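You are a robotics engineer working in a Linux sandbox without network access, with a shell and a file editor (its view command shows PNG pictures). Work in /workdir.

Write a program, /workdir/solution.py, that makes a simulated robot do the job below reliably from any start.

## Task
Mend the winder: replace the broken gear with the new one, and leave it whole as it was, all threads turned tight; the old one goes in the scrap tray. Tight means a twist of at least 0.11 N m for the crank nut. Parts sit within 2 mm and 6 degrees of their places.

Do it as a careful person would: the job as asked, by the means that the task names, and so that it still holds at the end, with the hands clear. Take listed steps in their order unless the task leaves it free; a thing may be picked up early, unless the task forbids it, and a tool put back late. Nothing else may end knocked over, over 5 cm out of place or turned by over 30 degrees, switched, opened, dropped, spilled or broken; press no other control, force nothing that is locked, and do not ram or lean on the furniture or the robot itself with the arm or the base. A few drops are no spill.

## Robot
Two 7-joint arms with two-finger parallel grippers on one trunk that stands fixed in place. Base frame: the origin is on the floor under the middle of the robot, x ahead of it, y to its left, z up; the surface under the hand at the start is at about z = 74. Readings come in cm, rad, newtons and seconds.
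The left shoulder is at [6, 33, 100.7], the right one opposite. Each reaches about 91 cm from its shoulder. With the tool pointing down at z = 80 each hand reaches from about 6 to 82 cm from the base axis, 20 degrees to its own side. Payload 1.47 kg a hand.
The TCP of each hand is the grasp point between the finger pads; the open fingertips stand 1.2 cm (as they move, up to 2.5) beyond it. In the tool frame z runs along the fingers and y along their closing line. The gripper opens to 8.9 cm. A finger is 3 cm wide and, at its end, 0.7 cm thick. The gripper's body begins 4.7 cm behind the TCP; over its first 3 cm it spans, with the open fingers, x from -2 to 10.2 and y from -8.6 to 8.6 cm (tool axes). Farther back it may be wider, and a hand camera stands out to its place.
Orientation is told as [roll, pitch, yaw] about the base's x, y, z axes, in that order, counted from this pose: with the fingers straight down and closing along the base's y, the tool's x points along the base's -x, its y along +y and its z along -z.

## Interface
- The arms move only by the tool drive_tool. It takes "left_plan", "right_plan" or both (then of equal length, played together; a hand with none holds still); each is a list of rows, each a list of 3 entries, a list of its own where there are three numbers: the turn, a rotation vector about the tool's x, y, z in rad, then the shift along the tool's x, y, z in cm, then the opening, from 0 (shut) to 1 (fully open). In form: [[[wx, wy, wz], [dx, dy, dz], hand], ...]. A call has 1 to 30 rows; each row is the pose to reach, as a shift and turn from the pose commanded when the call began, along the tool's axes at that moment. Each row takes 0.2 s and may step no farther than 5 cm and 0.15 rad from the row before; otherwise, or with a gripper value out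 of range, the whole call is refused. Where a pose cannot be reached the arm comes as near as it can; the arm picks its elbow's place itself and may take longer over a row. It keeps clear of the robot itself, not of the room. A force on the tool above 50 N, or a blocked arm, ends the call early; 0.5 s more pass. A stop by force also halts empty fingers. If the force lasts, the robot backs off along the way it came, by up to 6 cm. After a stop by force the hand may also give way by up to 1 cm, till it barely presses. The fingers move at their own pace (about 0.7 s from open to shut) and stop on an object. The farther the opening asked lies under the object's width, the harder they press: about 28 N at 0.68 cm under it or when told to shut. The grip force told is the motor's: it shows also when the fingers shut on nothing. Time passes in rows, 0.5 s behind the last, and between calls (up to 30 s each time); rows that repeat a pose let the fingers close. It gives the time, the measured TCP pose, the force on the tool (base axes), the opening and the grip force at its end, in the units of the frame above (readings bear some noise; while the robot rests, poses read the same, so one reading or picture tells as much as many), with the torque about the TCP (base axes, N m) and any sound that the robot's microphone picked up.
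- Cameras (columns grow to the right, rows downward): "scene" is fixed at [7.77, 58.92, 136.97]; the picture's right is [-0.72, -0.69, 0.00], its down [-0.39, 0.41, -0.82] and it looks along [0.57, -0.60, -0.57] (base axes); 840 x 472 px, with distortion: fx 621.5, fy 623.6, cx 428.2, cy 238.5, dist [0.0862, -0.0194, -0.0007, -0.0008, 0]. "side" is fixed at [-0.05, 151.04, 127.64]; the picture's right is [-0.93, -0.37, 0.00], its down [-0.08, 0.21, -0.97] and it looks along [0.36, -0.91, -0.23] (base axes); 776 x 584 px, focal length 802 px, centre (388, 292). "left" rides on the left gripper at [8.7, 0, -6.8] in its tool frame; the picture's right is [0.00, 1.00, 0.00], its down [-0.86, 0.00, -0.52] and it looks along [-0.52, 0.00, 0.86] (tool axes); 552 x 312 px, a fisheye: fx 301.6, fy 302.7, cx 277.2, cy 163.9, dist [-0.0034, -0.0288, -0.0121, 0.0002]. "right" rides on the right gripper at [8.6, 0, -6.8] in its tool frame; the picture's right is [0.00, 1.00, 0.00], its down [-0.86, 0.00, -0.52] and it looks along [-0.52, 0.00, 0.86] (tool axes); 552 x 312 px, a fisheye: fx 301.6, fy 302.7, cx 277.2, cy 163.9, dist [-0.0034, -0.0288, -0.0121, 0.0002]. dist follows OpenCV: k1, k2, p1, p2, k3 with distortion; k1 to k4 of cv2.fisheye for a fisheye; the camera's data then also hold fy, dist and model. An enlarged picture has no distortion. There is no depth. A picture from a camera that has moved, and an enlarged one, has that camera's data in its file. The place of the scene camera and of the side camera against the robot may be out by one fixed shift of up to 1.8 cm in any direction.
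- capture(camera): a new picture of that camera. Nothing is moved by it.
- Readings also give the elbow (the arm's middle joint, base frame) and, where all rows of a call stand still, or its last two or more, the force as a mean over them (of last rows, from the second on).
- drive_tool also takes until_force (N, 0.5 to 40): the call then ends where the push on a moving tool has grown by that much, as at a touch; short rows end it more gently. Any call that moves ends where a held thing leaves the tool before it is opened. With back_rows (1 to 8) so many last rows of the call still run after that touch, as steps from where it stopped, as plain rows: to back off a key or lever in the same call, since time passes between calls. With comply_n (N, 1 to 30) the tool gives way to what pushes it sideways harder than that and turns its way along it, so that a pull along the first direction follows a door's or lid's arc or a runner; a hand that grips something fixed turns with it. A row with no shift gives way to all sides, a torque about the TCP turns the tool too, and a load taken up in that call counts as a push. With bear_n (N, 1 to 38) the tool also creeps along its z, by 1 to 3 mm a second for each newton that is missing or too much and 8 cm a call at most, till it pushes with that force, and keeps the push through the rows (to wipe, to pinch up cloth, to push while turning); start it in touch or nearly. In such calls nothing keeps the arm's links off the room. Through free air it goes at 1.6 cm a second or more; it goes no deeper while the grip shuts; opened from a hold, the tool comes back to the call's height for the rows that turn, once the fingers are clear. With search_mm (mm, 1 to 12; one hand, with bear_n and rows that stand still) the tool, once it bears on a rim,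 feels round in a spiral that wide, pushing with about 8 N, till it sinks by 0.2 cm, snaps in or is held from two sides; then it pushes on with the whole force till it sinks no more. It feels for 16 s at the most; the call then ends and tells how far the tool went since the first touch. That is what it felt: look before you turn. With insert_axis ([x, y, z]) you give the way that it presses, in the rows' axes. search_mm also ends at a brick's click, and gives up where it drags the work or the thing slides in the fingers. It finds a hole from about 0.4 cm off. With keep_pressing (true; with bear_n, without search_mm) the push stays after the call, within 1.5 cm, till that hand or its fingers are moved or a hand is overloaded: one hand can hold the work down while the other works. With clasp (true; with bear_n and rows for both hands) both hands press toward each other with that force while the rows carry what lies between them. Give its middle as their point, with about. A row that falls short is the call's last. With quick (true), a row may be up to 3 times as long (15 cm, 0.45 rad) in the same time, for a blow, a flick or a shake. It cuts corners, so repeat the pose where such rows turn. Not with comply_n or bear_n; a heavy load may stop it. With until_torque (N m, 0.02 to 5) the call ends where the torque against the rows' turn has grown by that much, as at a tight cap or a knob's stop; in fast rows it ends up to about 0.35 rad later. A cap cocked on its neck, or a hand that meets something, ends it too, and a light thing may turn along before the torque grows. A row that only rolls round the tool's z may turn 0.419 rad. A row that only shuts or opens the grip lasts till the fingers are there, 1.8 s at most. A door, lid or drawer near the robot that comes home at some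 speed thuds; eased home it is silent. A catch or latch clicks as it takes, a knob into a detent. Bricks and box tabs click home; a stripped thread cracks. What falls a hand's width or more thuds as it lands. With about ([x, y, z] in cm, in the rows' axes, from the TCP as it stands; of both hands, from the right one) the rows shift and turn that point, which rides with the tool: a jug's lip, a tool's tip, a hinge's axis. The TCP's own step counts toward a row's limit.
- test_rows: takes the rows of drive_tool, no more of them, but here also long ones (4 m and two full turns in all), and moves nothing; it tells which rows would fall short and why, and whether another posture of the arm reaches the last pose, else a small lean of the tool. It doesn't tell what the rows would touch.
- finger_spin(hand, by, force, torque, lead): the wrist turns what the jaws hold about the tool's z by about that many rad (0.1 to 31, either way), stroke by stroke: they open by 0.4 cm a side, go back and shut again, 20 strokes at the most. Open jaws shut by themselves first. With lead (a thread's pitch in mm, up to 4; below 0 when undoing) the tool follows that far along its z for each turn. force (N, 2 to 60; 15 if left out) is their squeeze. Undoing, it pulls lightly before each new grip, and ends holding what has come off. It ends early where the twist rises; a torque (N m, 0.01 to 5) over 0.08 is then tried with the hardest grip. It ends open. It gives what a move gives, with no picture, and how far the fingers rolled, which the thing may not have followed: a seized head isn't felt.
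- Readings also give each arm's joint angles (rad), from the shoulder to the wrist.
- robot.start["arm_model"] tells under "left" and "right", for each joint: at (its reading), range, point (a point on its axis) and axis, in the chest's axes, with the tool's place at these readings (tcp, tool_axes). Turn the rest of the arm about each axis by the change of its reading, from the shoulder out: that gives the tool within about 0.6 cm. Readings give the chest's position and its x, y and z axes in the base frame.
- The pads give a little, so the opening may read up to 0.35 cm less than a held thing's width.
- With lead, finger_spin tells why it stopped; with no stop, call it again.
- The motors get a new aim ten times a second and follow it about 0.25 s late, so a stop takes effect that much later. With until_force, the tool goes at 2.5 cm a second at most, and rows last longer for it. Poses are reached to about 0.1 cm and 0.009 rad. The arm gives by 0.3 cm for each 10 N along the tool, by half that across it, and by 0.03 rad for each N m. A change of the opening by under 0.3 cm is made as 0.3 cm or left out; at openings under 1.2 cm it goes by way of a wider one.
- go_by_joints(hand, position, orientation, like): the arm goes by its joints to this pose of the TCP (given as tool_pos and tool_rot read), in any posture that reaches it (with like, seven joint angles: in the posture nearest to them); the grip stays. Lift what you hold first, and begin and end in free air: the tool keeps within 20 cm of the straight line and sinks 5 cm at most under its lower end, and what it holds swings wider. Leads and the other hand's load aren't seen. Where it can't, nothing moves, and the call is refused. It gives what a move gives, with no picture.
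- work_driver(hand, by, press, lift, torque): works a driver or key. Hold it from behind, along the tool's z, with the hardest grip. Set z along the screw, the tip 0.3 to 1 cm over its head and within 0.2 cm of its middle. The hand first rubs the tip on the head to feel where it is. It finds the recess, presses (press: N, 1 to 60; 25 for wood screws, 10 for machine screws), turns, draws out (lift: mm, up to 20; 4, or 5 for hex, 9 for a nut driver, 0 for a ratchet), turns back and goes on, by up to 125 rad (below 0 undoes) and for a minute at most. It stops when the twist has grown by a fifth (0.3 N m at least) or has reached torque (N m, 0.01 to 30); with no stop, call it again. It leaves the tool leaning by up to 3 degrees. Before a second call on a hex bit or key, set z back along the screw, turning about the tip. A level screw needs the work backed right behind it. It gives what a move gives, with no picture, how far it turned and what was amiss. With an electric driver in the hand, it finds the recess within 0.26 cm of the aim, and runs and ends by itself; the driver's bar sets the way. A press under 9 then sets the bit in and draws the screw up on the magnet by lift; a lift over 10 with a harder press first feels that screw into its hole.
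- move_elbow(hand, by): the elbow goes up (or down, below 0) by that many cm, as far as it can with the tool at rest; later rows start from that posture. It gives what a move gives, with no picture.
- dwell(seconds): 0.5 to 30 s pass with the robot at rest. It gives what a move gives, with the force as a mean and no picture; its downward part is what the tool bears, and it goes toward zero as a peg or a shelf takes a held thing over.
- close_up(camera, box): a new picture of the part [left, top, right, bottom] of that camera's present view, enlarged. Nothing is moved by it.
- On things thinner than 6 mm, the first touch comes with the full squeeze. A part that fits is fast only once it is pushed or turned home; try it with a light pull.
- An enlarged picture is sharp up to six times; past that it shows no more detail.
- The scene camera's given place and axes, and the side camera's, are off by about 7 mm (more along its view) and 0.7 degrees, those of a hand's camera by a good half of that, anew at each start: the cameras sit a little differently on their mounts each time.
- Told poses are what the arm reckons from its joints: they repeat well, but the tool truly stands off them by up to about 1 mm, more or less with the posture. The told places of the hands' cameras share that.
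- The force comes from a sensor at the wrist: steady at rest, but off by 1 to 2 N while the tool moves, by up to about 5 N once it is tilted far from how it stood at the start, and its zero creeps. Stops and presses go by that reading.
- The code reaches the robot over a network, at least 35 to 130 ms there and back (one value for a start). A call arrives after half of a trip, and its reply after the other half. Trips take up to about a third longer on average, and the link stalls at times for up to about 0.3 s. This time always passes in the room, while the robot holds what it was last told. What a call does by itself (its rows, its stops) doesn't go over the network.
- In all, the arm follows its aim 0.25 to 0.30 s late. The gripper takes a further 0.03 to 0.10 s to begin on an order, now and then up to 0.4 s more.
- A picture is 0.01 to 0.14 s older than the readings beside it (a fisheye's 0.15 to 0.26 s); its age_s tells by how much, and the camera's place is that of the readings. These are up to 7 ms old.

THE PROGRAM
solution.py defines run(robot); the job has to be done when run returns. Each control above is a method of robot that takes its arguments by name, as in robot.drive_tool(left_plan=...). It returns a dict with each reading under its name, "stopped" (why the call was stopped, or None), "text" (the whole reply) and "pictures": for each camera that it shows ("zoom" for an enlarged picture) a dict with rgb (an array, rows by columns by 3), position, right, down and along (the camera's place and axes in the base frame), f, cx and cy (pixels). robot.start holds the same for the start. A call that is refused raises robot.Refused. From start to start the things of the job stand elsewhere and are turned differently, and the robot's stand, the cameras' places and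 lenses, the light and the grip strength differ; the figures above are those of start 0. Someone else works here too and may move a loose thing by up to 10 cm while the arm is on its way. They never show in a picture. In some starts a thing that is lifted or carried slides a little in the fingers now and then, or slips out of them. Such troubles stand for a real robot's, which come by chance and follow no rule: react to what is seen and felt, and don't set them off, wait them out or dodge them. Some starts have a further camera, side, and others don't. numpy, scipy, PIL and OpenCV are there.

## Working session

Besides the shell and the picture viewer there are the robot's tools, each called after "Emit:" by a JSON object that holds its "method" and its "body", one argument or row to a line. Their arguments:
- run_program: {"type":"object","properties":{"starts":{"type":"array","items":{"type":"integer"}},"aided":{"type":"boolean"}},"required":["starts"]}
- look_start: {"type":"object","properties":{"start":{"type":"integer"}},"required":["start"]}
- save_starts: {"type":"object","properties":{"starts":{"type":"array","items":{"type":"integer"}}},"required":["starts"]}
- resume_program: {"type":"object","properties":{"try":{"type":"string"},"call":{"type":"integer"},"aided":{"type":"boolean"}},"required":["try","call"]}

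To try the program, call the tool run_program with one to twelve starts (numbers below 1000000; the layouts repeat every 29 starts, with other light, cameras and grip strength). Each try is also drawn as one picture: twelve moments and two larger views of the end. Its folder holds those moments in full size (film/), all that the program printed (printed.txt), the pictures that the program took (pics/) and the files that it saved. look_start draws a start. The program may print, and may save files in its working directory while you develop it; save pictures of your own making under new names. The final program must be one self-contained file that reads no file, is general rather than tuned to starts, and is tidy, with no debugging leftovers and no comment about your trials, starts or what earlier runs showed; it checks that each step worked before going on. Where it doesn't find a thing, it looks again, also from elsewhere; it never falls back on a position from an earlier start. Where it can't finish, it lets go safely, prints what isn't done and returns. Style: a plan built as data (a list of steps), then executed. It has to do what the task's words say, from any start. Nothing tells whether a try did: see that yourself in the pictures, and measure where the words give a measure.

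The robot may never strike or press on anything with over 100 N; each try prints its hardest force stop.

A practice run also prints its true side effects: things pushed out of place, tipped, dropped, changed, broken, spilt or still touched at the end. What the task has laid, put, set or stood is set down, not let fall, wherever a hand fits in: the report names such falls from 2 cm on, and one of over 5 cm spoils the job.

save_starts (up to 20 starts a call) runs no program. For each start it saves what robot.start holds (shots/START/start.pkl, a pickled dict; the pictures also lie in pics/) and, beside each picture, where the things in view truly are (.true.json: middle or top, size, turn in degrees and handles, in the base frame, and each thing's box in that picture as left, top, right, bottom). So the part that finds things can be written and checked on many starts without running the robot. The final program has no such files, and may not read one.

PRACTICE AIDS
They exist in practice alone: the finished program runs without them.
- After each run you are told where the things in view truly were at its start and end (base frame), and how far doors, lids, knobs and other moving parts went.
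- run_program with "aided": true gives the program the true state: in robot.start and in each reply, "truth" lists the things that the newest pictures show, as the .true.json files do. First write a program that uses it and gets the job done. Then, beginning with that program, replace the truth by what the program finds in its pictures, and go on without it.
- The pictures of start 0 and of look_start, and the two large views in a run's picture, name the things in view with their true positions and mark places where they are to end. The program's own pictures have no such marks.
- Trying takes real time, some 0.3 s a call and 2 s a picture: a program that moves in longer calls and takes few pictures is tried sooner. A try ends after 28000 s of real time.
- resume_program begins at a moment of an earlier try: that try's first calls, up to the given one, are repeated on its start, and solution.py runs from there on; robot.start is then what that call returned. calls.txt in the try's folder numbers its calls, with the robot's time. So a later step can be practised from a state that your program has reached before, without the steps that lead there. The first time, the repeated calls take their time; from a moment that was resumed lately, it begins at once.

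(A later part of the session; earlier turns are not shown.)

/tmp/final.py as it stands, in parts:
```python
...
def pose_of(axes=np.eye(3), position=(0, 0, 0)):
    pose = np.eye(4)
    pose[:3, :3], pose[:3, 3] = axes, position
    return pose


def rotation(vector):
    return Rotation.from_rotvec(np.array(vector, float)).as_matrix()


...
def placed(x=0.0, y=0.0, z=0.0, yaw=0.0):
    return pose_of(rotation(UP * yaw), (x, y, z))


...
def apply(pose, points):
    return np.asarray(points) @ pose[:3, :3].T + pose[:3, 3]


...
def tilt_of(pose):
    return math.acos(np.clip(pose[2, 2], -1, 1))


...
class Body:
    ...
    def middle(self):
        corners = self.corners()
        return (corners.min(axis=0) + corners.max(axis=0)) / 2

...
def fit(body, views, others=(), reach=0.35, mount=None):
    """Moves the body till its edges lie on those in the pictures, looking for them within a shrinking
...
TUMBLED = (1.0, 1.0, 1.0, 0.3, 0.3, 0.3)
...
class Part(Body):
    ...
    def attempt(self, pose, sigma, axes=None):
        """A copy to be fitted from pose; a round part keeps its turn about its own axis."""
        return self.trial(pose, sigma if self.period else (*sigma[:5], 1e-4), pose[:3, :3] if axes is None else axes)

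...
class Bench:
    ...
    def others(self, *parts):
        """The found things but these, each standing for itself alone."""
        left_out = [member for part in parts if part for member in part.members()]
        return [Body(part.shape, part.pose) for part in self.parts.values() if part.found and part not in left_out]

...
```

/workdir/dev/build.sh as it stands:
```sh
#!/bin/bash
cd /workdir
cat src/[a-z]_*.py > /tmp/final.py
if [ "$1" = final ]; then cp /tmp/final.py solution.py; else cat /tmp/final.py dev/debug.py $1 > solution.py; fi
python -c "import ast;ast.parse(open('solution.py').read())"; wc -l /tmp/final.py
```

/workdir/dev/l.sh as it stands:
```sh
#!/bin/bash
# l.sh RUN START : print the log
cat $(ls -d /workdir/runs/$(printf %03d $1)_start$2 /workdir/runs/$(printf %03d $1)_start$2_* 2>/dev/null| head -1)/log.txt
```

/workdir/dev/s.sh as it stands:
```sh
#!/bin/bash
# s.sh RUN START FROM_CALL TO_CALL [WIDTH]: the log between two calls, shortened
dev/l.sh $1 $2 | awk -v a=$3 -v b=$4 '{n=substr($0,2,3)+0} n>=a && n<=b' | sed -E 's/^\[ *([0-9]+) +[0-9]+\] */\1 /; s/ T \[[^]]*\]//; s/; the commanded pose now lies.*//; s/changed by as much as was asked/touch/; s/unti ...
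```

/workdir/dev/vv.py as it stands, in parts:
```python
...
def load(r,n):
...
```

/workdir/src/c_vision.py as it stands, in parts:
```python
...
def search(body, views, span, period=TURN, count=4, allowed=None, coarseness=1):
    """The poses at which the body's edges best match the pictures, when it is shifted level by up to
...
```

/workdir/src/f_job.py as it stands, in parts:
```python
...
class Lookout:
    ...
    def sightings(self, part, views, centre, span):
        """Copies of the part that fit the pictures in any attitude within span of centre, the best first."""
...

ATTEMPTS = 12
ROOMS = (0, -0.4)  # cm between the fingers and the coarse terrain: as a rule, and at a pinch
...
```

```bash
cd /workdir; dev/s.sh 71 2015 170 235 175 | grep -v "^[0-9]* \(lift\|carry\|release\|see_held\|examine\|hunt\|locate\|review\)" | sed -E 's/ J \[[^]]*\]?//' | cut -c1-150 | head -90
```

```text
170 . l 3 {'uf': 9} -> [63.83, -3.21, 80.5] [-0.002, 0.007, 1.332] F [-0.3, -0.1, -0.2] o 1.4  
170 insert left
170 line_up left
171 . l 10  -> [62.84, 11.46, 86.71] [-0.002, -0.003, 1.48] F [-0.6, -0.5, 0.4] o 1.4  
172 . l 5 {'uf': 5} -> [62.45, 17.58, 86.78] [0.0, -0.004, 1.539] F [-0.4, 0.1, 0.1] o 1.4  
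173 fit in see_held v[38] score 0.72 n362 [62.44 17.78 82.04] y-2.2 t0.3 sigma 0.002 0s
173 fit winder v[38] (False,) score 0.59 n360 flat [62.47 17.69 74.80] y-91.8 t0.0 0.3s
173 = new gear [62.44 17.78 82.04] y-2.2 t0.3 seat [0.09 5.39 0.01]
174 . l 3 {'uf': 3} -> [62.51, 17.45, 86.36] [0.0, -0.004, 1.548] F [-0.7, 0.2, 0.0] o 1.4  
175 . l 30 {'uf': 3} -> [62.49, 17.46, 83.68] [0.0, -0.004, 1.548] F [-0.4, -0.1, -0.1] o 1.4 row 20: F touch
176 . l 1 {'bear_n': 5, 'search_mm': 2, 'insert_axis': [0.0003516753548230495, 0.000462044645135295, 0.9999998314195818]} -> [62.43, 17.5, 81.36] [-0.
177 . l 4 {'uf': 3} -> [62.42, 17.5, 81.36] [-0.009, 0.003, 1.545] F [-0.4, 0.1, 0.9] o 1.4 row 3: F touch
178 . l 1  -> [62.42, 17.49, 81.36] [-0.009, 0.003, 1.545] F [-0.6, 0.0, 0.5] o 3.16  
179 . l 5  -> [62.37, 17.54, 85.9] [-0.009, 0.003, 1.545] F [-0.4, 0.2, 0.7] o 3.16  
179 = new gear [62.45 17.66 76.62] y-1.9 t0.5 seat [ 0.03 -0.03  0.01]
180 . l 6  -> [62.61, 18.45, 94.15] [0.0, -0.002, 1.543] F [-0.6, 0.0, 0.4] o 3.16  
182 . l 13  -> [66.4, 21.36, 94.17] [0.004, 0.002, 2.852] F [-0.6, 0.2, 0.7] o 3.16  
183 fit winder v[39, 40] (False,) score 0.77 n1867 flat [62.42 17.69 74.79] y-91.8 t0.1 0.8s
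183 fit new gear v[39, 40] (False,) score 0.73 n1092 free [62.41 17.67 76.67] y-1.9 t0.2 0.3s
183 = new gear [62.41 17.67 76.67] y-1.9 t0.2 seat [0.02 0.04 0.  ]
183 = guard [67.57 40.71 74.72] y-2.4 t0.6 seat [23.6  -3.08  0.01]
183 choose_grasp guard 
183 approach left guard 
184 . l 1  -> [66.39, 21.36, 94.17] [0.004, 0.002, 2.852] F [-0.5, -0.1, 0.7] o 2.76  
185 . l 18  -> [62.69, 40.88, 82.35] [0.005, 0.01, -1.611] F [-0.2, -0.1, 0.9] o 2.76  
186 fit guard v[41] (False,) score 0.77 n403 free [67.58 40.68 74.76] y-2.3 t0.7 0.2s
187 . l 1  -> [62.73, 40.87, 81.39] [0.014, 0.007, -1.613] F [-0.7, 0.2, 0.6] o 2.76  
188 . l 11 {'uf': 5} -> [62.74, 40.83, 77.85] [0.014, 0.007, -1.613] F [-0.3, 0.0, 0.6] o 2.76  
189 . l 1  -> [62.73, 40.82, 77.84] [0.012, 0.007, -1.613] F [-0.4, 0.0, 0.4] o 1.0  
190 . l 3 {'uf': 9} -> [62.74, 40.88, 78.83] [0.012, 0.007, -1.613] F [-0.5, 0.1, 0.0] o 1.0  
190 insert left
190 line_up left
191 . l 15  -> [62.67, 27.73, 89.33] [0.007, 0.002, -2.725] F [-0.7, 0.3, 0.0] o 1.0  
192 . l 7 {'uf': 5} -> [62.64, 22.48, 85.24] [0.0, 0.0, 3.112] F [-0.6, 0.0, 0.1] o 1.0  
193 fit in see_held v[42] score 0.64 n351 [62.57 17.66 82.11] y-91.9 t0.1 sigma 0.002 0s
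193 fit winder v[42] (False,) score 0.80 n223 flat [62.48 17.67 74.81] y-91.8 t0.0 0.3s
193 = guard [62.57 17.66 82.11] y-91.9 t0.1 seat [0.1  4.25 0.  ]
194 . l 3 {'uf': 3} -> [62.55, 22.51, 84.67] [-0.002, -0.002, 3.112] F [-0.2, 0.2, 0.1] o 1.0  
195 . l 28 {'uf': 3} -> [62.55, 22.5, 81.58] [-0.001, -0.004, 3.11] F [-0.5, 0.1, 0.2] o 1.0 row 23: F touch
196 . l 1 {'bear_n': 5, 'search_mm': 2, 'insert_axis': [-0.0002861074544581095, 0.0007480907519089365, 0.9999996792513245]} -> [62.41, 22.55, 80.89] [
197 . l 3 {'uf': 3} -> [62.42, 22.55, 80.89] [-0.002, 0.005, 3.119] F [-0.5, 0.0, 0.9] o 1.0 row 2: F touch
198 . l 1  -> [62.42, 22.55, 80.88] [-0.002, 0.005, 3.119] F [-0.4, 0.0, 0.5] o 2.84  
199 . l 5  -> [62.4, 22.56, 85.4] [-0.002, 0.007, 3.119] F [-0.6, 0.1, 0.6] o 2.84  
199 = guard [62.40 17.73 77.75] y-91.4 t0.2 seat [ 0.1  -0.11  0.  ]
200 . l 6  -> [66.55, 22.38, 94.18] [-0.002, 0.001, 3.119] F [-0.1, 0.3, 0.6] o 2.84  
202 . l 13  -> [63.63, 26.28, 94.12] [0.004, 0.0, -1.855] F [-0.3, 0.0, 0.6] o 2.84  
203 fit winder v[43, 44] (False,) score 0.64 n1172 flat [62.44 17.68 74.80] y-91.8 t0.0 0.7s
203 fit guard v[43, 44] (False,) score 0.84 n775 free [62.45 17.64 77.85] y-91.8 t0.3 0.5s
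203 = guard [62.45 17.64 77.85] y-91.8 t0.3 seat [0.05 0.   0.01]
203 = crank [68.43 8.40 74.81] y-92.8 t0.0 seat [11.04 -3.77  0.  ]
203 choose_grasp crank 
203 approach left crank 
204 . l 1  -> [63.63, 26.27, 94.11] [0.004, 0.0, -1.855] F [-0.2, 0.1, 0.5] o 3.44  
205 . l 10  -> [68.31, 5.31, 82.05] [-0.002, -0.002, -1.621] F [-0.3, 0.0, 0.6] o 3.44  
206 fit crank v[45] (False,) score 0.26 n331 flat [68.77 8.42 74.81] y-90.2 t0.0 0.2s
207 . l 1  -> [68.79, 5.34, 81.17] [0.0, -0.003, -1.576] F [-0.2, -0.1, 0.9] o 3.44  
208 . l 11 {'uf': 5} -> [68.79, 5.36, 77.58] [0.0, -0.002, -1.576] F [-0.3, 0.1, 0.5] o 3.44  
209 . l 1  -> [68.79, 5.36, 77.59] [0.0, -0.002, -1.576] F [0.1, 0.2, 0.7] o 1.04  
209 recover crank
210 . l 1  -> [68.79, 5.36, 77.59] [0.0, -0.002, -1.576] F [-0.2, 0.0, 0.8] o 3.44  
211 . l 6  -> [68.75, 5.31, 83.52] [-0.002, -0.002, -1.576] F [-0.1, 0.1, 0.3] o 3.44  
212 . l 7  -> [68.72, 12.6, 93.29] [0.0, -0.003, -1.576] F [-0.4, 0.2, 0.4] o 3.44  
213 . l 1  -> [68.7, 12.57, 93.26] [0.002, 0.005, -1.576] F [-0.3, 0.1, 0.5] o 8.88  
214 sight crank v[46] [68.77  6.72 76.01] 19s 0.72 [71.55 9.72 74.96] y-30.2 t6.7 next 0.72/t7 0.72/t7 0.55/t20 0.50/t158 0.50/
215 . l 7  -> [71.64, 11.34, 88.87] [0.0, 0.005, -1.052] F [-0.4, 0.1, 0.2] o 8.88  
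217 . l 21  -> [71.05, 9.76, 88.92] [-0.004, 0.004, 2.744] F [-0.3, 0.3, 0.6] o 8.88  
218 . l 23  -> [70.4, 8.19, 88.89] [0.002, 0.003, 0.257] F [-0.1, 0.3, 0.5] o 8.88  
219 fit in sightings v[47, 48] score 0.67 n745 [71.53 9.63 74.52] y-30.9 t8.9
219 fit in sightings v[47, 48] score 0.68 n745 [71.53 9.63 74.52] y-30.9 t8.9
219 fit in sightings v[47, 48] score 0.67 n745 [71.53 9.63 74.52] y-30.9 t8.9
219 fit in sightings v[47, 48] score 0.32 n636 [71.43 9.94 75.81] y61.7 t152.3
219 fit in sightings v[47, 48] score 0.67 n745 [71.54 9.63 74.52] y-30.9 t8.8
219 fit in sightings v[47, 48] score 0.19 n637 [74.19 9.14 78.49] y-100.0 t150.1
219 fit in sightings v[47, 48] score 0.22 n667 [71.32 10.52 77.07] y15.6 t159.9
219 fit in sightings v[47, 48] score 0.33 n667 [71.57 9.87 75.86] y7.2 t160.2
219 fit in sightings v[47, 48] score 0.45 n754 [77.56 11.50 75.11] y-73.6 t125.4
219 fit in sightings v[47, 48] score 0.43 n772 [76.22 11.02 78.09] y-122.3 t116.6
219 fit in sightings v[47, 48] score 0.67 n745 [71.53 9.63 74.52] y-30.9 t8.9
219 fit in sightings v[47, 48] score 0.68 n745 [71.53 9.63 74.52] y-30.9 t8.9
219 fit in sightings v[47, 48] score 0.67 n745 [71.53 9.63 74.52] y-30.9 t8.9
219 fit in sightings v[47, 48] score 0.67 n745 [71.53 9.63 74.52] y-30.9 t8.9
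219 fit in sightings v[47, 48] score 0.30 n734 [71.72 9.81 74.54] y-36.4 t12.9
219 fit in sightings v[47, 48] score 0.22 n655 [70.77 9.16 77.29] y-88.7 t156.8
219 fit in sightings v[47, 48] score 0.26 n661 [70.83 9.14 77.32] y-61.9 t158.5
219 fit in sightings v[47, 48] score 0.25 n678 [73.13 7.75 76.33] y-171.1 t64.8
219 sight crank v[47, 48] [73.12  9.01 76.76] 32s 0.68 [71.53 9.63 74.52] y-30.9 t8.9 next 0.45/t125 0.43/t117 0.33/t160 0.32/t152 
219 fit crank v[47, 48] (False,) score 0.67 n745 free [71.53 9.63 74.52] y-30.9 t8.9 0.3s
219 = crank [71.53 9.63 74.52] y-30.9 t8.9 seat [12.14 -4.06  0.16]
219 = crank [71.53 9.63 74.52] y-30.9 t8.9 seat [12.14 -4.06  0.16]
219 choose_grasp crank 
```

```bash
cd /workdir; dev/s.sh 71 2020 190 418 175 | grep -E "^[0-9]+ (carry_out|stand_up|TROUBLE|choose_grasp|= nut|line_up)" | cut -c1-110 | uniq | tail -32; ls runs/071_start2020 | grep -E "^o0(6[2-9]|7[0-9])"| tr '\n' ' '
```

```text
253 = nut [55.49 25.98 78.53] y150.7 t105.3 seat [22.13 -1.62  1.84]
258 = nut [55.43 25.95 77.03] y150.8 t105.3 seat [22.12 -3.12  1.84]
267 = nut [54.86 25.94 75.71] y83.1 t96.7 seat [22.27 -4.44  1.69]
267 stand_up nut
278 = nut [69.39 10.27 77.70] y-137.0 t88.5 seat [ 9.89 -2.45  1.55]
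283 = nut [69.59 10.32 75.87] y-137.0 t88.5 seat [10.09 -4.28  1.55]
290 = nut [69.01 11.63 76.08] y23.0 t87.8 seat [10.45 -4.06  1.53]
290 stand_up nut
300 = nut [54.44 -4.13 76.98] y75.6 t13.3 seat [11.1  -3.18  0.23]
303 TROUBLE nothing bears the nut there
304 = nut [54.17 -4.09 75.29] y76.0 t13.3 seat [11.23 -4.87  0.23]
305 TROUBLE there is no room for the nut
308 = nut [54.17 -4.08 74.70] y76.0 t13.3 seat [11.22 -5.46  0.23]
316 = nut [54.22 -4.13 76.08] y-85.6 t178.9 seat [11.23 -4.08  3.12]
316 stand_up nut
330 = nut [55.47 25.94 78.56] y86.4 t104.5 seat [22.11 -1.58  1.82]
335 = nut [55.44 25.94 77.04] y86.2 t104.2 seat [22.12 -3.1   1.82]
350 = nut [54.05 26.04 74.69] y165.2 t0.8 seat [22.62 -5.46  0.01]
350 choose_grasp nut 
357 line_up left
360 = nut [61.25 4.58 82.04] y174.4 t0.1 seat [0.13 1.89 0.  ]
363 = nut [61.37 4.60 80.74] y174.3 t0.1 seat [0.03 0.59 0.  ]
379 = nut [61.36 4.63 80.15] y-65.5 t0.0 seat [0. 0. 0.]
383 = nut [61.26 4.66 80.13] y-65.5 t0.9 seat [ 0.01 -0.03  0.01]
383 choose_grasp nut 
391 = nut [61.31 4.65 80.16] y-65.7 t0.0 seat [0. 0. 0.]
395 = nut [61.27 4.65 80.15] y-65.7 t1.3 seat [ 0.01 -0.01  0.02]
395 carry_out  cone
395 choose_grasp cone 
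402 line_up left
413 carry_out  crank
413 carry_out  cone
o062_see_held.jpg o063_sight.jpg o065_nut.jpg o065_sight.jpg o065_sightings.jpg o066_nut.jpg o067_see_held.jpg o068_see_held.jpg o069_sight.jpg o071_nut.jpg o071_sight.jpg o071_sightings.jpg o072_nut.jpg o073_see_held.jpg o074_sight.jpg o076_sight.jpg o076_sightings.jpg o077_sight.jpg o079_nut.jpg o079_sight.jpg o079_sightings.jpg 
```

```bash
cd /workdir; python dev/vv.py 71.2020 4 340 o62 o63 o64 o65 o66 o67 o68 o69 2>&1 | tail -2; cat dev/vv.py | head -30
```

```text
import pickle,os,sys,glob,json,time
exec(compile(''.join(open(f).read() for f in sorted(glob.glob('/workdir/src/[a-z]_*.py'))),'src','exec'))
np.set_printoptions(precision=2,suppress=True,linewidth=180)
_v=open('/workdir/dev/vis.py').read(); exec(_v[_v.index('def overlay'):_v.index('def winder')])
def rundir(r):
    a=str(r).split('.'); return glob.glob(f'/workdir/runs/{int(a[0]):03d}_'+(f'start{a[1]}' if len(a)>1 else '*'))[0]
def load(r,n):
    d=pickle.load(open(f'{rundir(r)}/v{n:03d}.pkl','rb')); p=dict(d['pic']); p['rgb']=cv2.imdecode(p['rgb'],1)
    v=View(p,d['told'],d['mount'],Body(finger_shape(d['opening']),d['tool'])); v.d=d; v.name=f'{r}/{n}'; v.truth=d['truth']
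    b=Bench(); b.board.pose=d['board']; b.base.riders=[]
    for k,(pose,found,on) in d['parts'].items():
        q=b.parts[k]; q.pose=pose; q.found=found
        if on: b.base.riders.append(q)
    v.bench=b
    return v
def raw(v):
    im=v.rgb[...,::-1].copy(); cv2.putText(im,v.name,(4,16),0,.6,(0,255,255),1); return im
if __name__=='__main__' and sys.argv[0].endswith('vv.py'):
    r=sys.argv[1]; ims=[]
    for a in sys.argv[4:]:
        if a[0]=='o':
            for f in sorted(glob.glob(f'{rundir(r)}/o{int(a[1:]):03d}_*.jpg')):
                im=cv2.imread(f); cv2.putText(im,os.path.basename(f),(4,16),0,.6,(0,255,255),1); ims.append(im)
        else: ims.append(raw(load(r,int(a))))
    sheet(ims,int(sys.argv[2]),int(sys.argv[3]))
```

View /tmp/a.png

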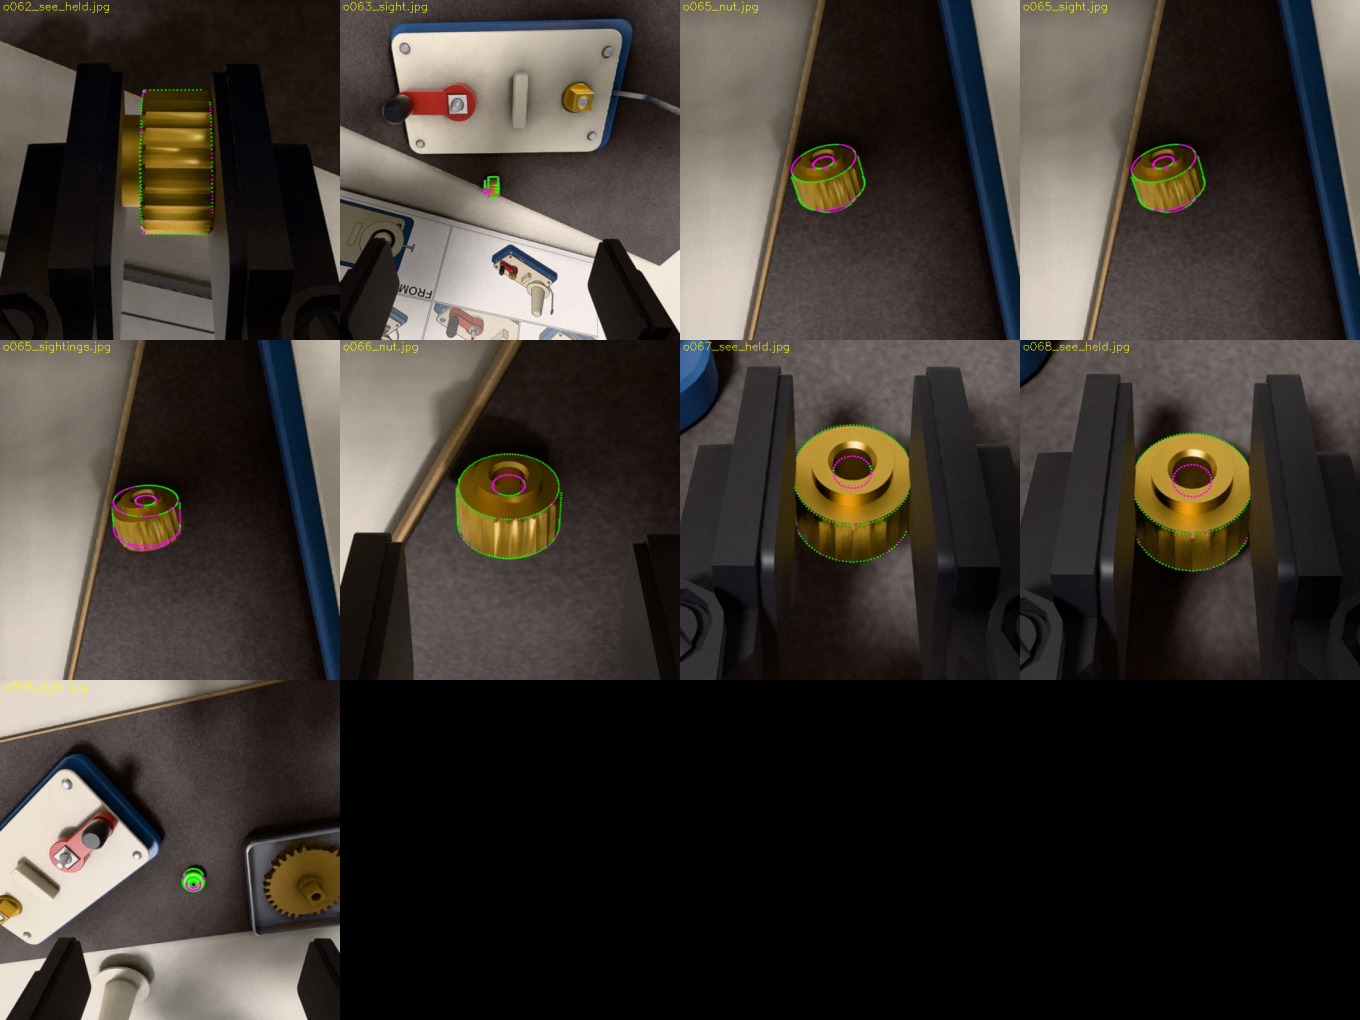

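```bash
cd /workdir; cat src/c_vision.py | sed -n 1,400p | grep -n "evidence\|def \|score" | head -50; cat > dev/flip.py <<'EOF'
exec(open('/workdir/dev/vv.py').read().split("if __name__")[0])
import re
FLIP = placed(z=1.74) @ pose_of(rotation([math.pi, 0, 0]))
cases = []
for f in sorted(glob.glob('/workdir/runs/0[4-7]*/log.txt')):
    run = re.search(r'runs/(\d+)_start(\d+)', f); 
    if int(run.group(1)) < 43: continue
    for l in open(f):
        m = re.search(r'sight nut v\[(\d+), (\d+)\] .*?s (0\.\d+) \[([-\d. ]+)\] y([-\d.]+) t([\d.]+)(.*)', l)
        if m: cases.append((f'{int(run.group(1))}.{run.group(2)}', int(m.group(1)), int(m.group(2)), m.group(3), m.group(4), m.group(5), m.group(6), m.group(7)[:50]))
print(len(cases))
for c in cases: print(c)
EOF
python dev/flip.py | cut -c1-170
```

```text
16:    about the given axes; score is the share of its visible edges that the last fit found, but at
19:    def __init__(self, shape, pose=np.eye(4), sigma=None, axes=np.eye(3), riders=()):
23:        self.score = self.seen = 0.0
26:    def evidence(self):
28:        return self.seen * (self.score - 0.3)
30:    def members(self):
33:    def corners(self):
36:    def middle(self):
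40:    def move_to(self, pose):
45:    def trial(self, pose, sigma=None, axes=np.eye(3)):
51:    def holds(self, points, margin=0.0):
55:    def hides(self, points, eye, margin=-0.02):
62:    def edges(self, eye):
77:    def __init__(self, picture, told, mount, fingers):
91:    def pose(self):
95:    def eye(self):
98:    def project(self, points):
109:    def sample(self, image, pixels):
112:    def shows(self, points, others=()):
119:    def share(self, hue, points):
125:    def from_above(self, grid, z, cell):
132:    def darkness(self, grid, z, size):
139:    def match(self, points, tangents, reach):
165:def fit(body, views, others=(), reach=0.35, mount=None):
195:            body.score = min([sum(map(np.sum, hits)) / max(body.seen, min(0.4 * total, 150 * len(views)), 1)]
202:def best_of(bodies):
203:    return max(bodies, key=lambda body: body.score)
206:def edge_directions(view, grid, z, cell):
216:def search(body, views, span, period=TURN, count=4, allowed=None, coarseness=1):
67
('43.149', 19, 20, '0.88', '56.52 5.23 74.79', '-0.0', '0.4', ' | err [ 0.02  0.03 -0.01] dyaw 28.0 tilt 0 next 0')
('43.152', 16, 17, '0.73', '58.22 2.84 78.27', '137.9', '0.6', ' | err [ 0.02  0.05 -0.04] dyaw -34.1 tilt 0 next ')
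('43.155', 19, 20, '0.54', '70.29 17.46 75.97', '-64.8', '178.2', ' | err [-0.13 -0.05 -0.23] dyaw -2.8 tilt 180 next')
('43.155', 24, 25, '0.54', '53.64 30.20 76.07', '-121.4', '179.0', ' | err [-0.07  0.01 -0.13] dyaw 8.6 tilt 180 next ')
('43.155', 28, 29, '0.57', '50.96 25.69 76.08', '-15.0', '179.5', ' | err [-0.04 -0.   -0.12] dyaw -10.0 tilt 180 nex')
('43.155', 32, 33, '0.58', '50.94 25.71 76.07', '-82.6', '179.9', ' | err [-0.06  0.01 -0.13] dyaw 12.4 tilt 180 next')
('43.155', 36, 37, '0.60', '50.94 25.70 76.03', '-163.1', '179.2', ' | err [-0.05  0.   -0.17] dyaw 21.9 tilt 180 next')
('43.155', 40, 41, '0.61', '50.93 25.67 76.10', '2.8', '179.4', ' | err [-0.07 -0.02 -0.1 ] dyaw 7.8 tilt 180 next ')
('43.155', 45, 46, '0.73', '47.18 2.74 74.82', '52.4', '92.4', ' | err [-0.16  0.11 -0.21] dyaw -0.6 tilt 90 next ')
('43.155', 51, 52, '0.81', '55.58 8.54 74.61', '-163.3', '0.7', ' | err [-0.12  0.05 -0.19] dyaw 20.7 tilt 0 next 0')
('43.155', 83, 84, '0.59', '51.97 9.59 76.06', '174.3', '177.8', ' | err [-0.13  0.01 -0.14] dyaw -25.7 tilt 180 nex')
('43.155', 87, 88, '0.62', '51.96 9.60 76.13', '-152.0', '178.7', ' | err [-0.13  0.02 -0.07] dyaw 8.0 tilt 180 next ')
('43.155', 91, 92, '0.62', '51.96 9.61 76.05', '57.6', '179.8', ' | err [-0.14  0.01 -0.15] dyaw 37.6 tilt 180 next')
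('43.155', 95, 96, '0.60', '51.93 9.61 76.11', '51.9', '178.9', ' | err [-0.16  0.01 -0.09] dyaw 31.9 tilt 180 next')
('43.155', 99, 100, '0.59', '51.96 9.63 76.04', '116.2', '179.8', ' | err [-0.14  0.03 -0.16] dyaw 6.2 tilt 180 next ')
('43.155', 103, 104, '0.62', '51.93 9.64 75.99', '159.9', '178.8', ' | err [-0.16  0.05 -0.21] dyaw -40.1 tilt 180 nex')
('43.155', 107, 108, '0.61', '51.93 9.59 76.12', '-1.3', '179.7', ' | err [-0.17 -0.01 -0.08] dyaw -21.3 tilt 180 nex')
('43.155', 112, 113, '0.71', '47.36 -3.16 74.85', '47.6', '92.4', ' | err [-0.13  0.06 -0.18] dyaw -1.4 tilt 90 next ')
('43.155', 116, 117, '0.72', '47.37 -3.22 74.84', '48.9', '90.6', ' | err [-0.1   0.02 -0.17] dyaw -0.1 tilt 90 next ')
('43.155', 120, 121, '0.72', '47.37 -3.19 74.88', '47.2', '92.6', ' | err [-0.12  0.04 -0.15] dyaw -1.8 tilt 90 next ')
('43.155', 124, 125, '0.72', '47.38 -3.19 74.88', '48.8', '90.7', ' | err [-0.09  0.05 -0.12] dyaw -0.2 tilt 90 next ')
('47.155', 102, 103, '0.56', '51.96 9.62 76.02', '119.7', '178.7', ' | err [-0.13  0.03 -0.18] dyaw 9.7 tilt 180 next ')
('47.155', 107, 108, '0.66', '47.92 1.27 75.03', '28.5', '89.9', ' | err [0.05 0.05 0.03] dyaw 0.5 tilt 90 next 0.44')
('47.155', 112, 113, '0.53', '71.62 17.73 75.68', '166.4', '90.3', ' | err [-0.02  0.11 -0.12] dyaw -1.6 tilt 90 next ')
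('47.155', 117, 118, '0.25', '61.58 -2.79 79.36', '152.4', '44.6', ' | err [  5.88 -10.8    4.36] dyaw 21.4 tilt 0 nex')
('47.155', 120, 121, '0.81', '55.61 8.48 74.69', '-153.4', '0.5', ' | err [-0.09 -0.02 -0.11] dyaw -14.4 tilt 0 next ')
('47.155', 124, 125, '0.86', '55.71 8.51 74.73', '167.2', '0.6', ' | err [-0.09  0.01 -0.07] dyaw 37.2 tilt 0 next 0')
('48.163', 15, 16, '0.82', '61.95 9.84 78.20', '167.3', '0.9', ' | err [ 0.05 -0.07 -0.1 ] dyaw -40.7 tilt 0 next ')
('48.164', 55, 56, '0.55', '67.94 14.41 76.07', '120.4', '177.4', ' | err [ 0.01  0.03 -0.13] dyaw 9.4 tilt 180 next ')
('48.164', 60, 61, '0.67', '49.33 -2.90 75.86', '61.8', '89.4', ' | err [0.04 0.05 0.06] dyaw 2.8 tilt 90 next 0.38')
('48.164', 65, 66, '0.83', '54.22 -3.80 74.82', '137.8', '0.2', ' | err [0.02 0.   0.02] dyaw 39.8 tilt 0 next 0.36')
('48.164', 69, 70, '0.84', '54.32 -3.77 74.80', '167.3', '0.5', ' | err [0.02 0.03 0.  ] dyaw -31.7 tilt 0 next 0.3')
('48.169', 15, 16, '0.84', '55.30 3.98 80.73', '79.0', '0.7', ' | err [-0.01 -0.02 -0.07] dyaw -11.0 tilt 0 next ')
('48.170', 56, 57, '0.82', '67.48 5.64 74.76', '-136.9', '0.4', ' | err [-0.02 -0.05 -0.04] dyaw 27.1 tilt 0 next 0')
('56.184', 49, 50, '0.61', '51.37 20.63 76.11', '-70.0', '179.5', ' | err [ 0.08  0.03 -0.09] dyaw 7.0 tilt 180 next ')
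('56.184', 53, 54, '0.63', '51.62 18.82 76.12', '17.3', '179.8', ' | err [ 0.03  0.02 -0.08] dyaw 2.3 tilt 180 next ')
('56.184', 58, 59, '0.47', '53.99 8.51 75.57', '35.2', '94.0', ' | err [-0.1   0.13 -0.28] dyaw -1.8 tilt 90 next ')
('56.184', 63, 64, '0.85', '54.64 -14.37 74.73', '157.5', '0.6', ' | err [ 0.04 -0.06 -0.07] dyaw 44.5 tilt 0 next 0')
('56.185', 15, 16, '0.38', '60.16 20.68 80.20', '-25.8', '163.2', ' | err [-0.08 -0.12  0.23] dyaw 20.2 tilt 90 next ')
('56.185', 17, 18, '0.45', '66.19 20.44 74.56', '-68.1', '53.6', ' | err [ 5.46 -0.35 -4.32] dyaw -22.1 tilt 90 next')
('56.185', 20, 21, '0.40', '51.79 8.38 74.33', '-24.4', '53.9', ' | err [ -8.58 -12.76  -4.56] dyaw 21.6 tilt 90 ne')
('56.185', 22, 23, '0.36', '60.02 22.26 81.24', '20.6', '110.0', ' | err [0.05 1.05 1.7 ] dyaw -23.4 tilt 90 next 0.')
('56.185', 27, 28, '0.36', '60.05 22.09 81.30', '16.9', '110.8', ' | err [0.05 0.86 1.75] dyaw -27.1 tilt 90 next 0.')
('56.185', 30, 31, '0.35', '59.52 2.82 75.50', '-105.3', '68.9', ' | err [ -1.31 -17.58  -3.54] dyaw 30.7 tilt 90 ne')
('56.185', 33, 34, '0.38', '61.45 20.36 79.55', '-44.3', '90.6', ' | err [ 0.76 -0.74  0.24] dyaw 1.7 tilt 90 next 0')
('56.185', 35, 36, '0.27', '56.99 26.11 78.69', '110.0', '35.7', ' | err [-2.86  5.71 -0.04] dyaw -24.0 tilt 90 next')
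('56.185', 38, 39, '0.66', '60.67 21.11 79.25', '-44.9', '90.0', ' | err [-0.03  0.02 -0.04] dyaw 1.1 tilt 90 next 0')
('56.185', 42, 43, '0.26', '57.11 25.93 79.27', '13.1', '40.1', ' | err [-2.81  4.98  0.5 ] dyaw -30.9 tilt 90 next')
('56.185', 45, 46, '0.37', '59.61 20.09 79.38', '133.1', '86.7', ' | err [-0.08 -0.03  0.12] dyaw -0.9 tilt 90 next ')
('56.185', 47, 48, '0.28', '57.07 26.48 79.06', '149.5', '33.3', ' | err [-2.75  5.95  0.35] dyaw 15.5 tilt 90 next ')
('56.185', 50, 51, '0.38', '59.54 20.06 79.24', '132.4', '85.9', ' | err [-0.14 -0.07 -0.01] dyaw -1.6 tilt 90 next ')
('56.185', 53, 54, '0.45', '62.60 25.20 76.28', '111.3', '97.9', ' | err [ 3.05  4.84 -3.11] dyaw -22.7 tilt 90 next')
('56.185', 56, 57, '0.43', '59.70 20.10 79.64', '133.6', '88.3', ' | err [ 0.01 -0.02  0.36] dyaw -0.4 tilt 90 next ')
('56.185', 61, 62, '0.54', '61.42 27.70 76.14', '112.0', '114.0', ' | err [-3.08 -4.88  0.05] dyaw 45.0 tilt 90 next ')
('56.185', 64, 65, '0.50', '65.32 33.36 75.69', '-29.4', '83.2', ' | err [-0.06 -0.08 -0.02] dyaw -6.4 tilt 90 next ')
('56.185', 69, 70, '0.86', '51.54 -10.16 74.76', '63.0', '0.8', ' | err [-0.05  0.04 -0.04] dyaw -29.0 tilt 0 next ')
('56.186', 54, 55, '0.87', '68.05 2.23 74.66', '-5.7', '0.0', ' | err [-0.05 -0.07 -0.14] dyaw -5.7 tilt 0 next 0')
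('56.186', 60, 61, '0.84', '65.48 -3.57 74.75', '-35.2', '0.3', ' | err [-0.02  0.03 -0.05] dyaw -35.2 tilt 0 next ')
('56.191', 69, 70, '0.82', '60.10 -3.14 74.78', '87.3', '0.9', ' | err [ 0.01 -0.03 -0.02] dyaw -17.7 tilt 0 next ')
('71.2020', 45, 46, '0.53', '69.36 6.31 76.06', '106.1', '178.3', ' next 0.58/t1 0.58/t1 0.58/t1 0.57/t1 0.57/t1 ')
('71.2020', 49, 50, '0.49', '69.35 6.30 75.94', '-165.2', '178.0', ' next 0.58/t1 0.58/t1 0.57/t1 0.57/t1 0.57/t1 ')
('71.2020', 54, 55, '0.57', '54.32 -4.15 76.12', '33.6', '179.7', ' next 0.61/t3 0.61/t3 0.60/t3 0.60/t3 0.60/t3 ')
('71.2020', 59, 60, '0.57', '54.86 25.94 75.71', '83.1', '96.6', ' next 0.36/t27 0.36/t26 0.33/t16 0.32/t36 0.31')
('71.2020', 64, 65, '0.49', '69.01 11.63 76.08', '23.0', '87.8', ' next 0.40/t88 0.40/t37 0.37/t29 0.34/t149 0.3')
('71.2020', 70, 71, '0.59', '54.22 -4.13 76.08', '-84.2', '179.0', ' next 0.62/t1 0.61/t1 0.61/t1 0.60/t1 0.60/t1 ')
('71.2020', 75, 76, '0.34', '53.33 26.11 75.14', '81.4', '60.4', ' next 0.29/t9 0.24/t117 0.24/t117')
('71.2020', 78, 79, '0.80', '54.05 26.04 74.69', '165.2', '0.9', ' next 0.39/t172 0.39/t169 0.38/t172 0.38/t173 ')
```

```bash
cd /workdir; cat >> dev/flip.py <<'EOF'
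def pose_from(p, y, t, views, part):
    # the log gives place, yaw and tilt only: recover the pose by trying tilt directions
    return p
class L(Lookout):
    def __init__(s, bench): s.bench = bench
print()
for r, a, b, sc, p, y, t, rest in cases:
    if not (80 < float(t) < 100 or float(t) > 170) or float(sc) < 0.42: continue
    if float(t) > 170 and not r.startswith(('71', '48', '56')): continue
    views = [load(r, a), load(r, b)]; bench = views[1].bench; nut = bench.parts['nut']; others = bench.others(nut)
    S = L(bench).sightings(nut, views, nut.middle(), 3)
    if not S: continue
    best = S[0]
    fl = fit(nut.attempt(best.pose @ FLIP, TUMBLED), views, others, 0.35)
    tr = views[1].truth.get('crank nut')
    err = lambda c: np.linalg.norm(apply(c.pose, (0, 0, 0.7)) - tr['centre']) if tr else -1
    print(r, a, f"best t{math.degrees(tilt_of(best.pose)):.0f} {best.score:.2f} ev {best.evidence:.0f} err {err(best):.2f} | flipped t{math.degrees(tilt_of(fl.pose)):.0f} {fl.score:.2f} ev {fl.evidence:.0f} err {err(fl):.2f}", '<<<' if fl.evidence > best.evidence else '')
EOF
sed -i 's/^for c in cases: print(c)//' dev/flip.py; time python dev/flip.py | cut -c1-170
```

```text
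67

43.155 45 best t92 0.73 ev 301 err 0.28 | flipped t86 0.43 ev 109 err 0.24 
43.155 112 best t92 0.71 ev 288 err 0.22 | flipped t82 0.40 ev 79 err 0.21 
43.155 116 best t91 0.72 ev 287 err 0.20 | flipped t86 0.41 ev 99 err 0.30 
43.155 120 best t93 0.72 ev 293 err 0.20 | flipped t82 0.39 ev 76 err 0.24 
43.155 124 best t91 0.72 ev 287 err 0.17 | flipped t86 0.42 ev 105 err 0.27 
47.155 107 best t90 0.66 ev 244 err 0.08 | flipped t88 0.44 ev 122 err 0.31 
47.155 112 best t82 0.50 ev 164 err 0.32 | flipped t91 0.45 ev 104 err 0.49 
48.164 55 best t177 0.55 ev 226 err 0.13 | flipped t4 0.58 ev 167 err 0.35 
48.164 60 best t89 0.67 ev 268 err 0.09 | flipped t86 0.41 ev 86 err 0.31 
56.184 49 best t180 0.61 ev 280 err 0.12 | flipped t0 0.60 ev 180 err 0.37 
56.184 53 best t180 0.63 ev 295 err 0.08 | flipped t0 0.60 ev 181 err 0.35 
56.184 58 best t93 0.47 ev 118 err 0.34 | flipped t82 0.44 ev 125 err 0.44 <<<
56.185 38 best t171 0.36 ev 49 err 0.23 | flipped t10 0.36 ev 33 err 0.11 
56.185 53 best t98 0.45 ev 92 err 6.41 | flipped t82 0.34 ev 33 err 6.65 
56.185 56 best t165 0.35 ev 40 err 0.23 | flipped t16 0.38 ev 44 err 0.40 <<<
56.185 64 best t83 0.50 ev 173 err 0.10 | flipped t90 0.45 ev 102 err 0.32 
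71.2020 45 best t178 0.53 ev 209 err -1.00 | flipped t1 0.57 ev 161 err -1.00 
71.2020 49 best t178 0.49 ev 169 err -1.00 | flipped t1 0.55 ev 153 err -1.00 
71.2020 54 best t180 0.57 ev 245 err -1.00 | flipped t3 0.60 ev 184 err -1.00 
71.2020 59 best t97 0.57 ev 187 err -1.00 | flipped t81 0.37 ev 64 err -1.00 
71.2020 64 best t87 0.55 ev 202 err -1.00 | flipped t89 0.46 ev 114 err -1.00 
71.2020 70 best t179 0.59 ev 262 err -1.00 | flipped t1 0.61 ev 190 err -1.00 
real	2m11.797s
user	2m11.069s
sys	0m0.167s
```

```bash
cd /workdir; sed -i 's/^ATTEMPTS = 12/ATTEMPTS = 20/' src/f_job.py; dev/build.sh
```

```text
1864 /tmp/final.py
```

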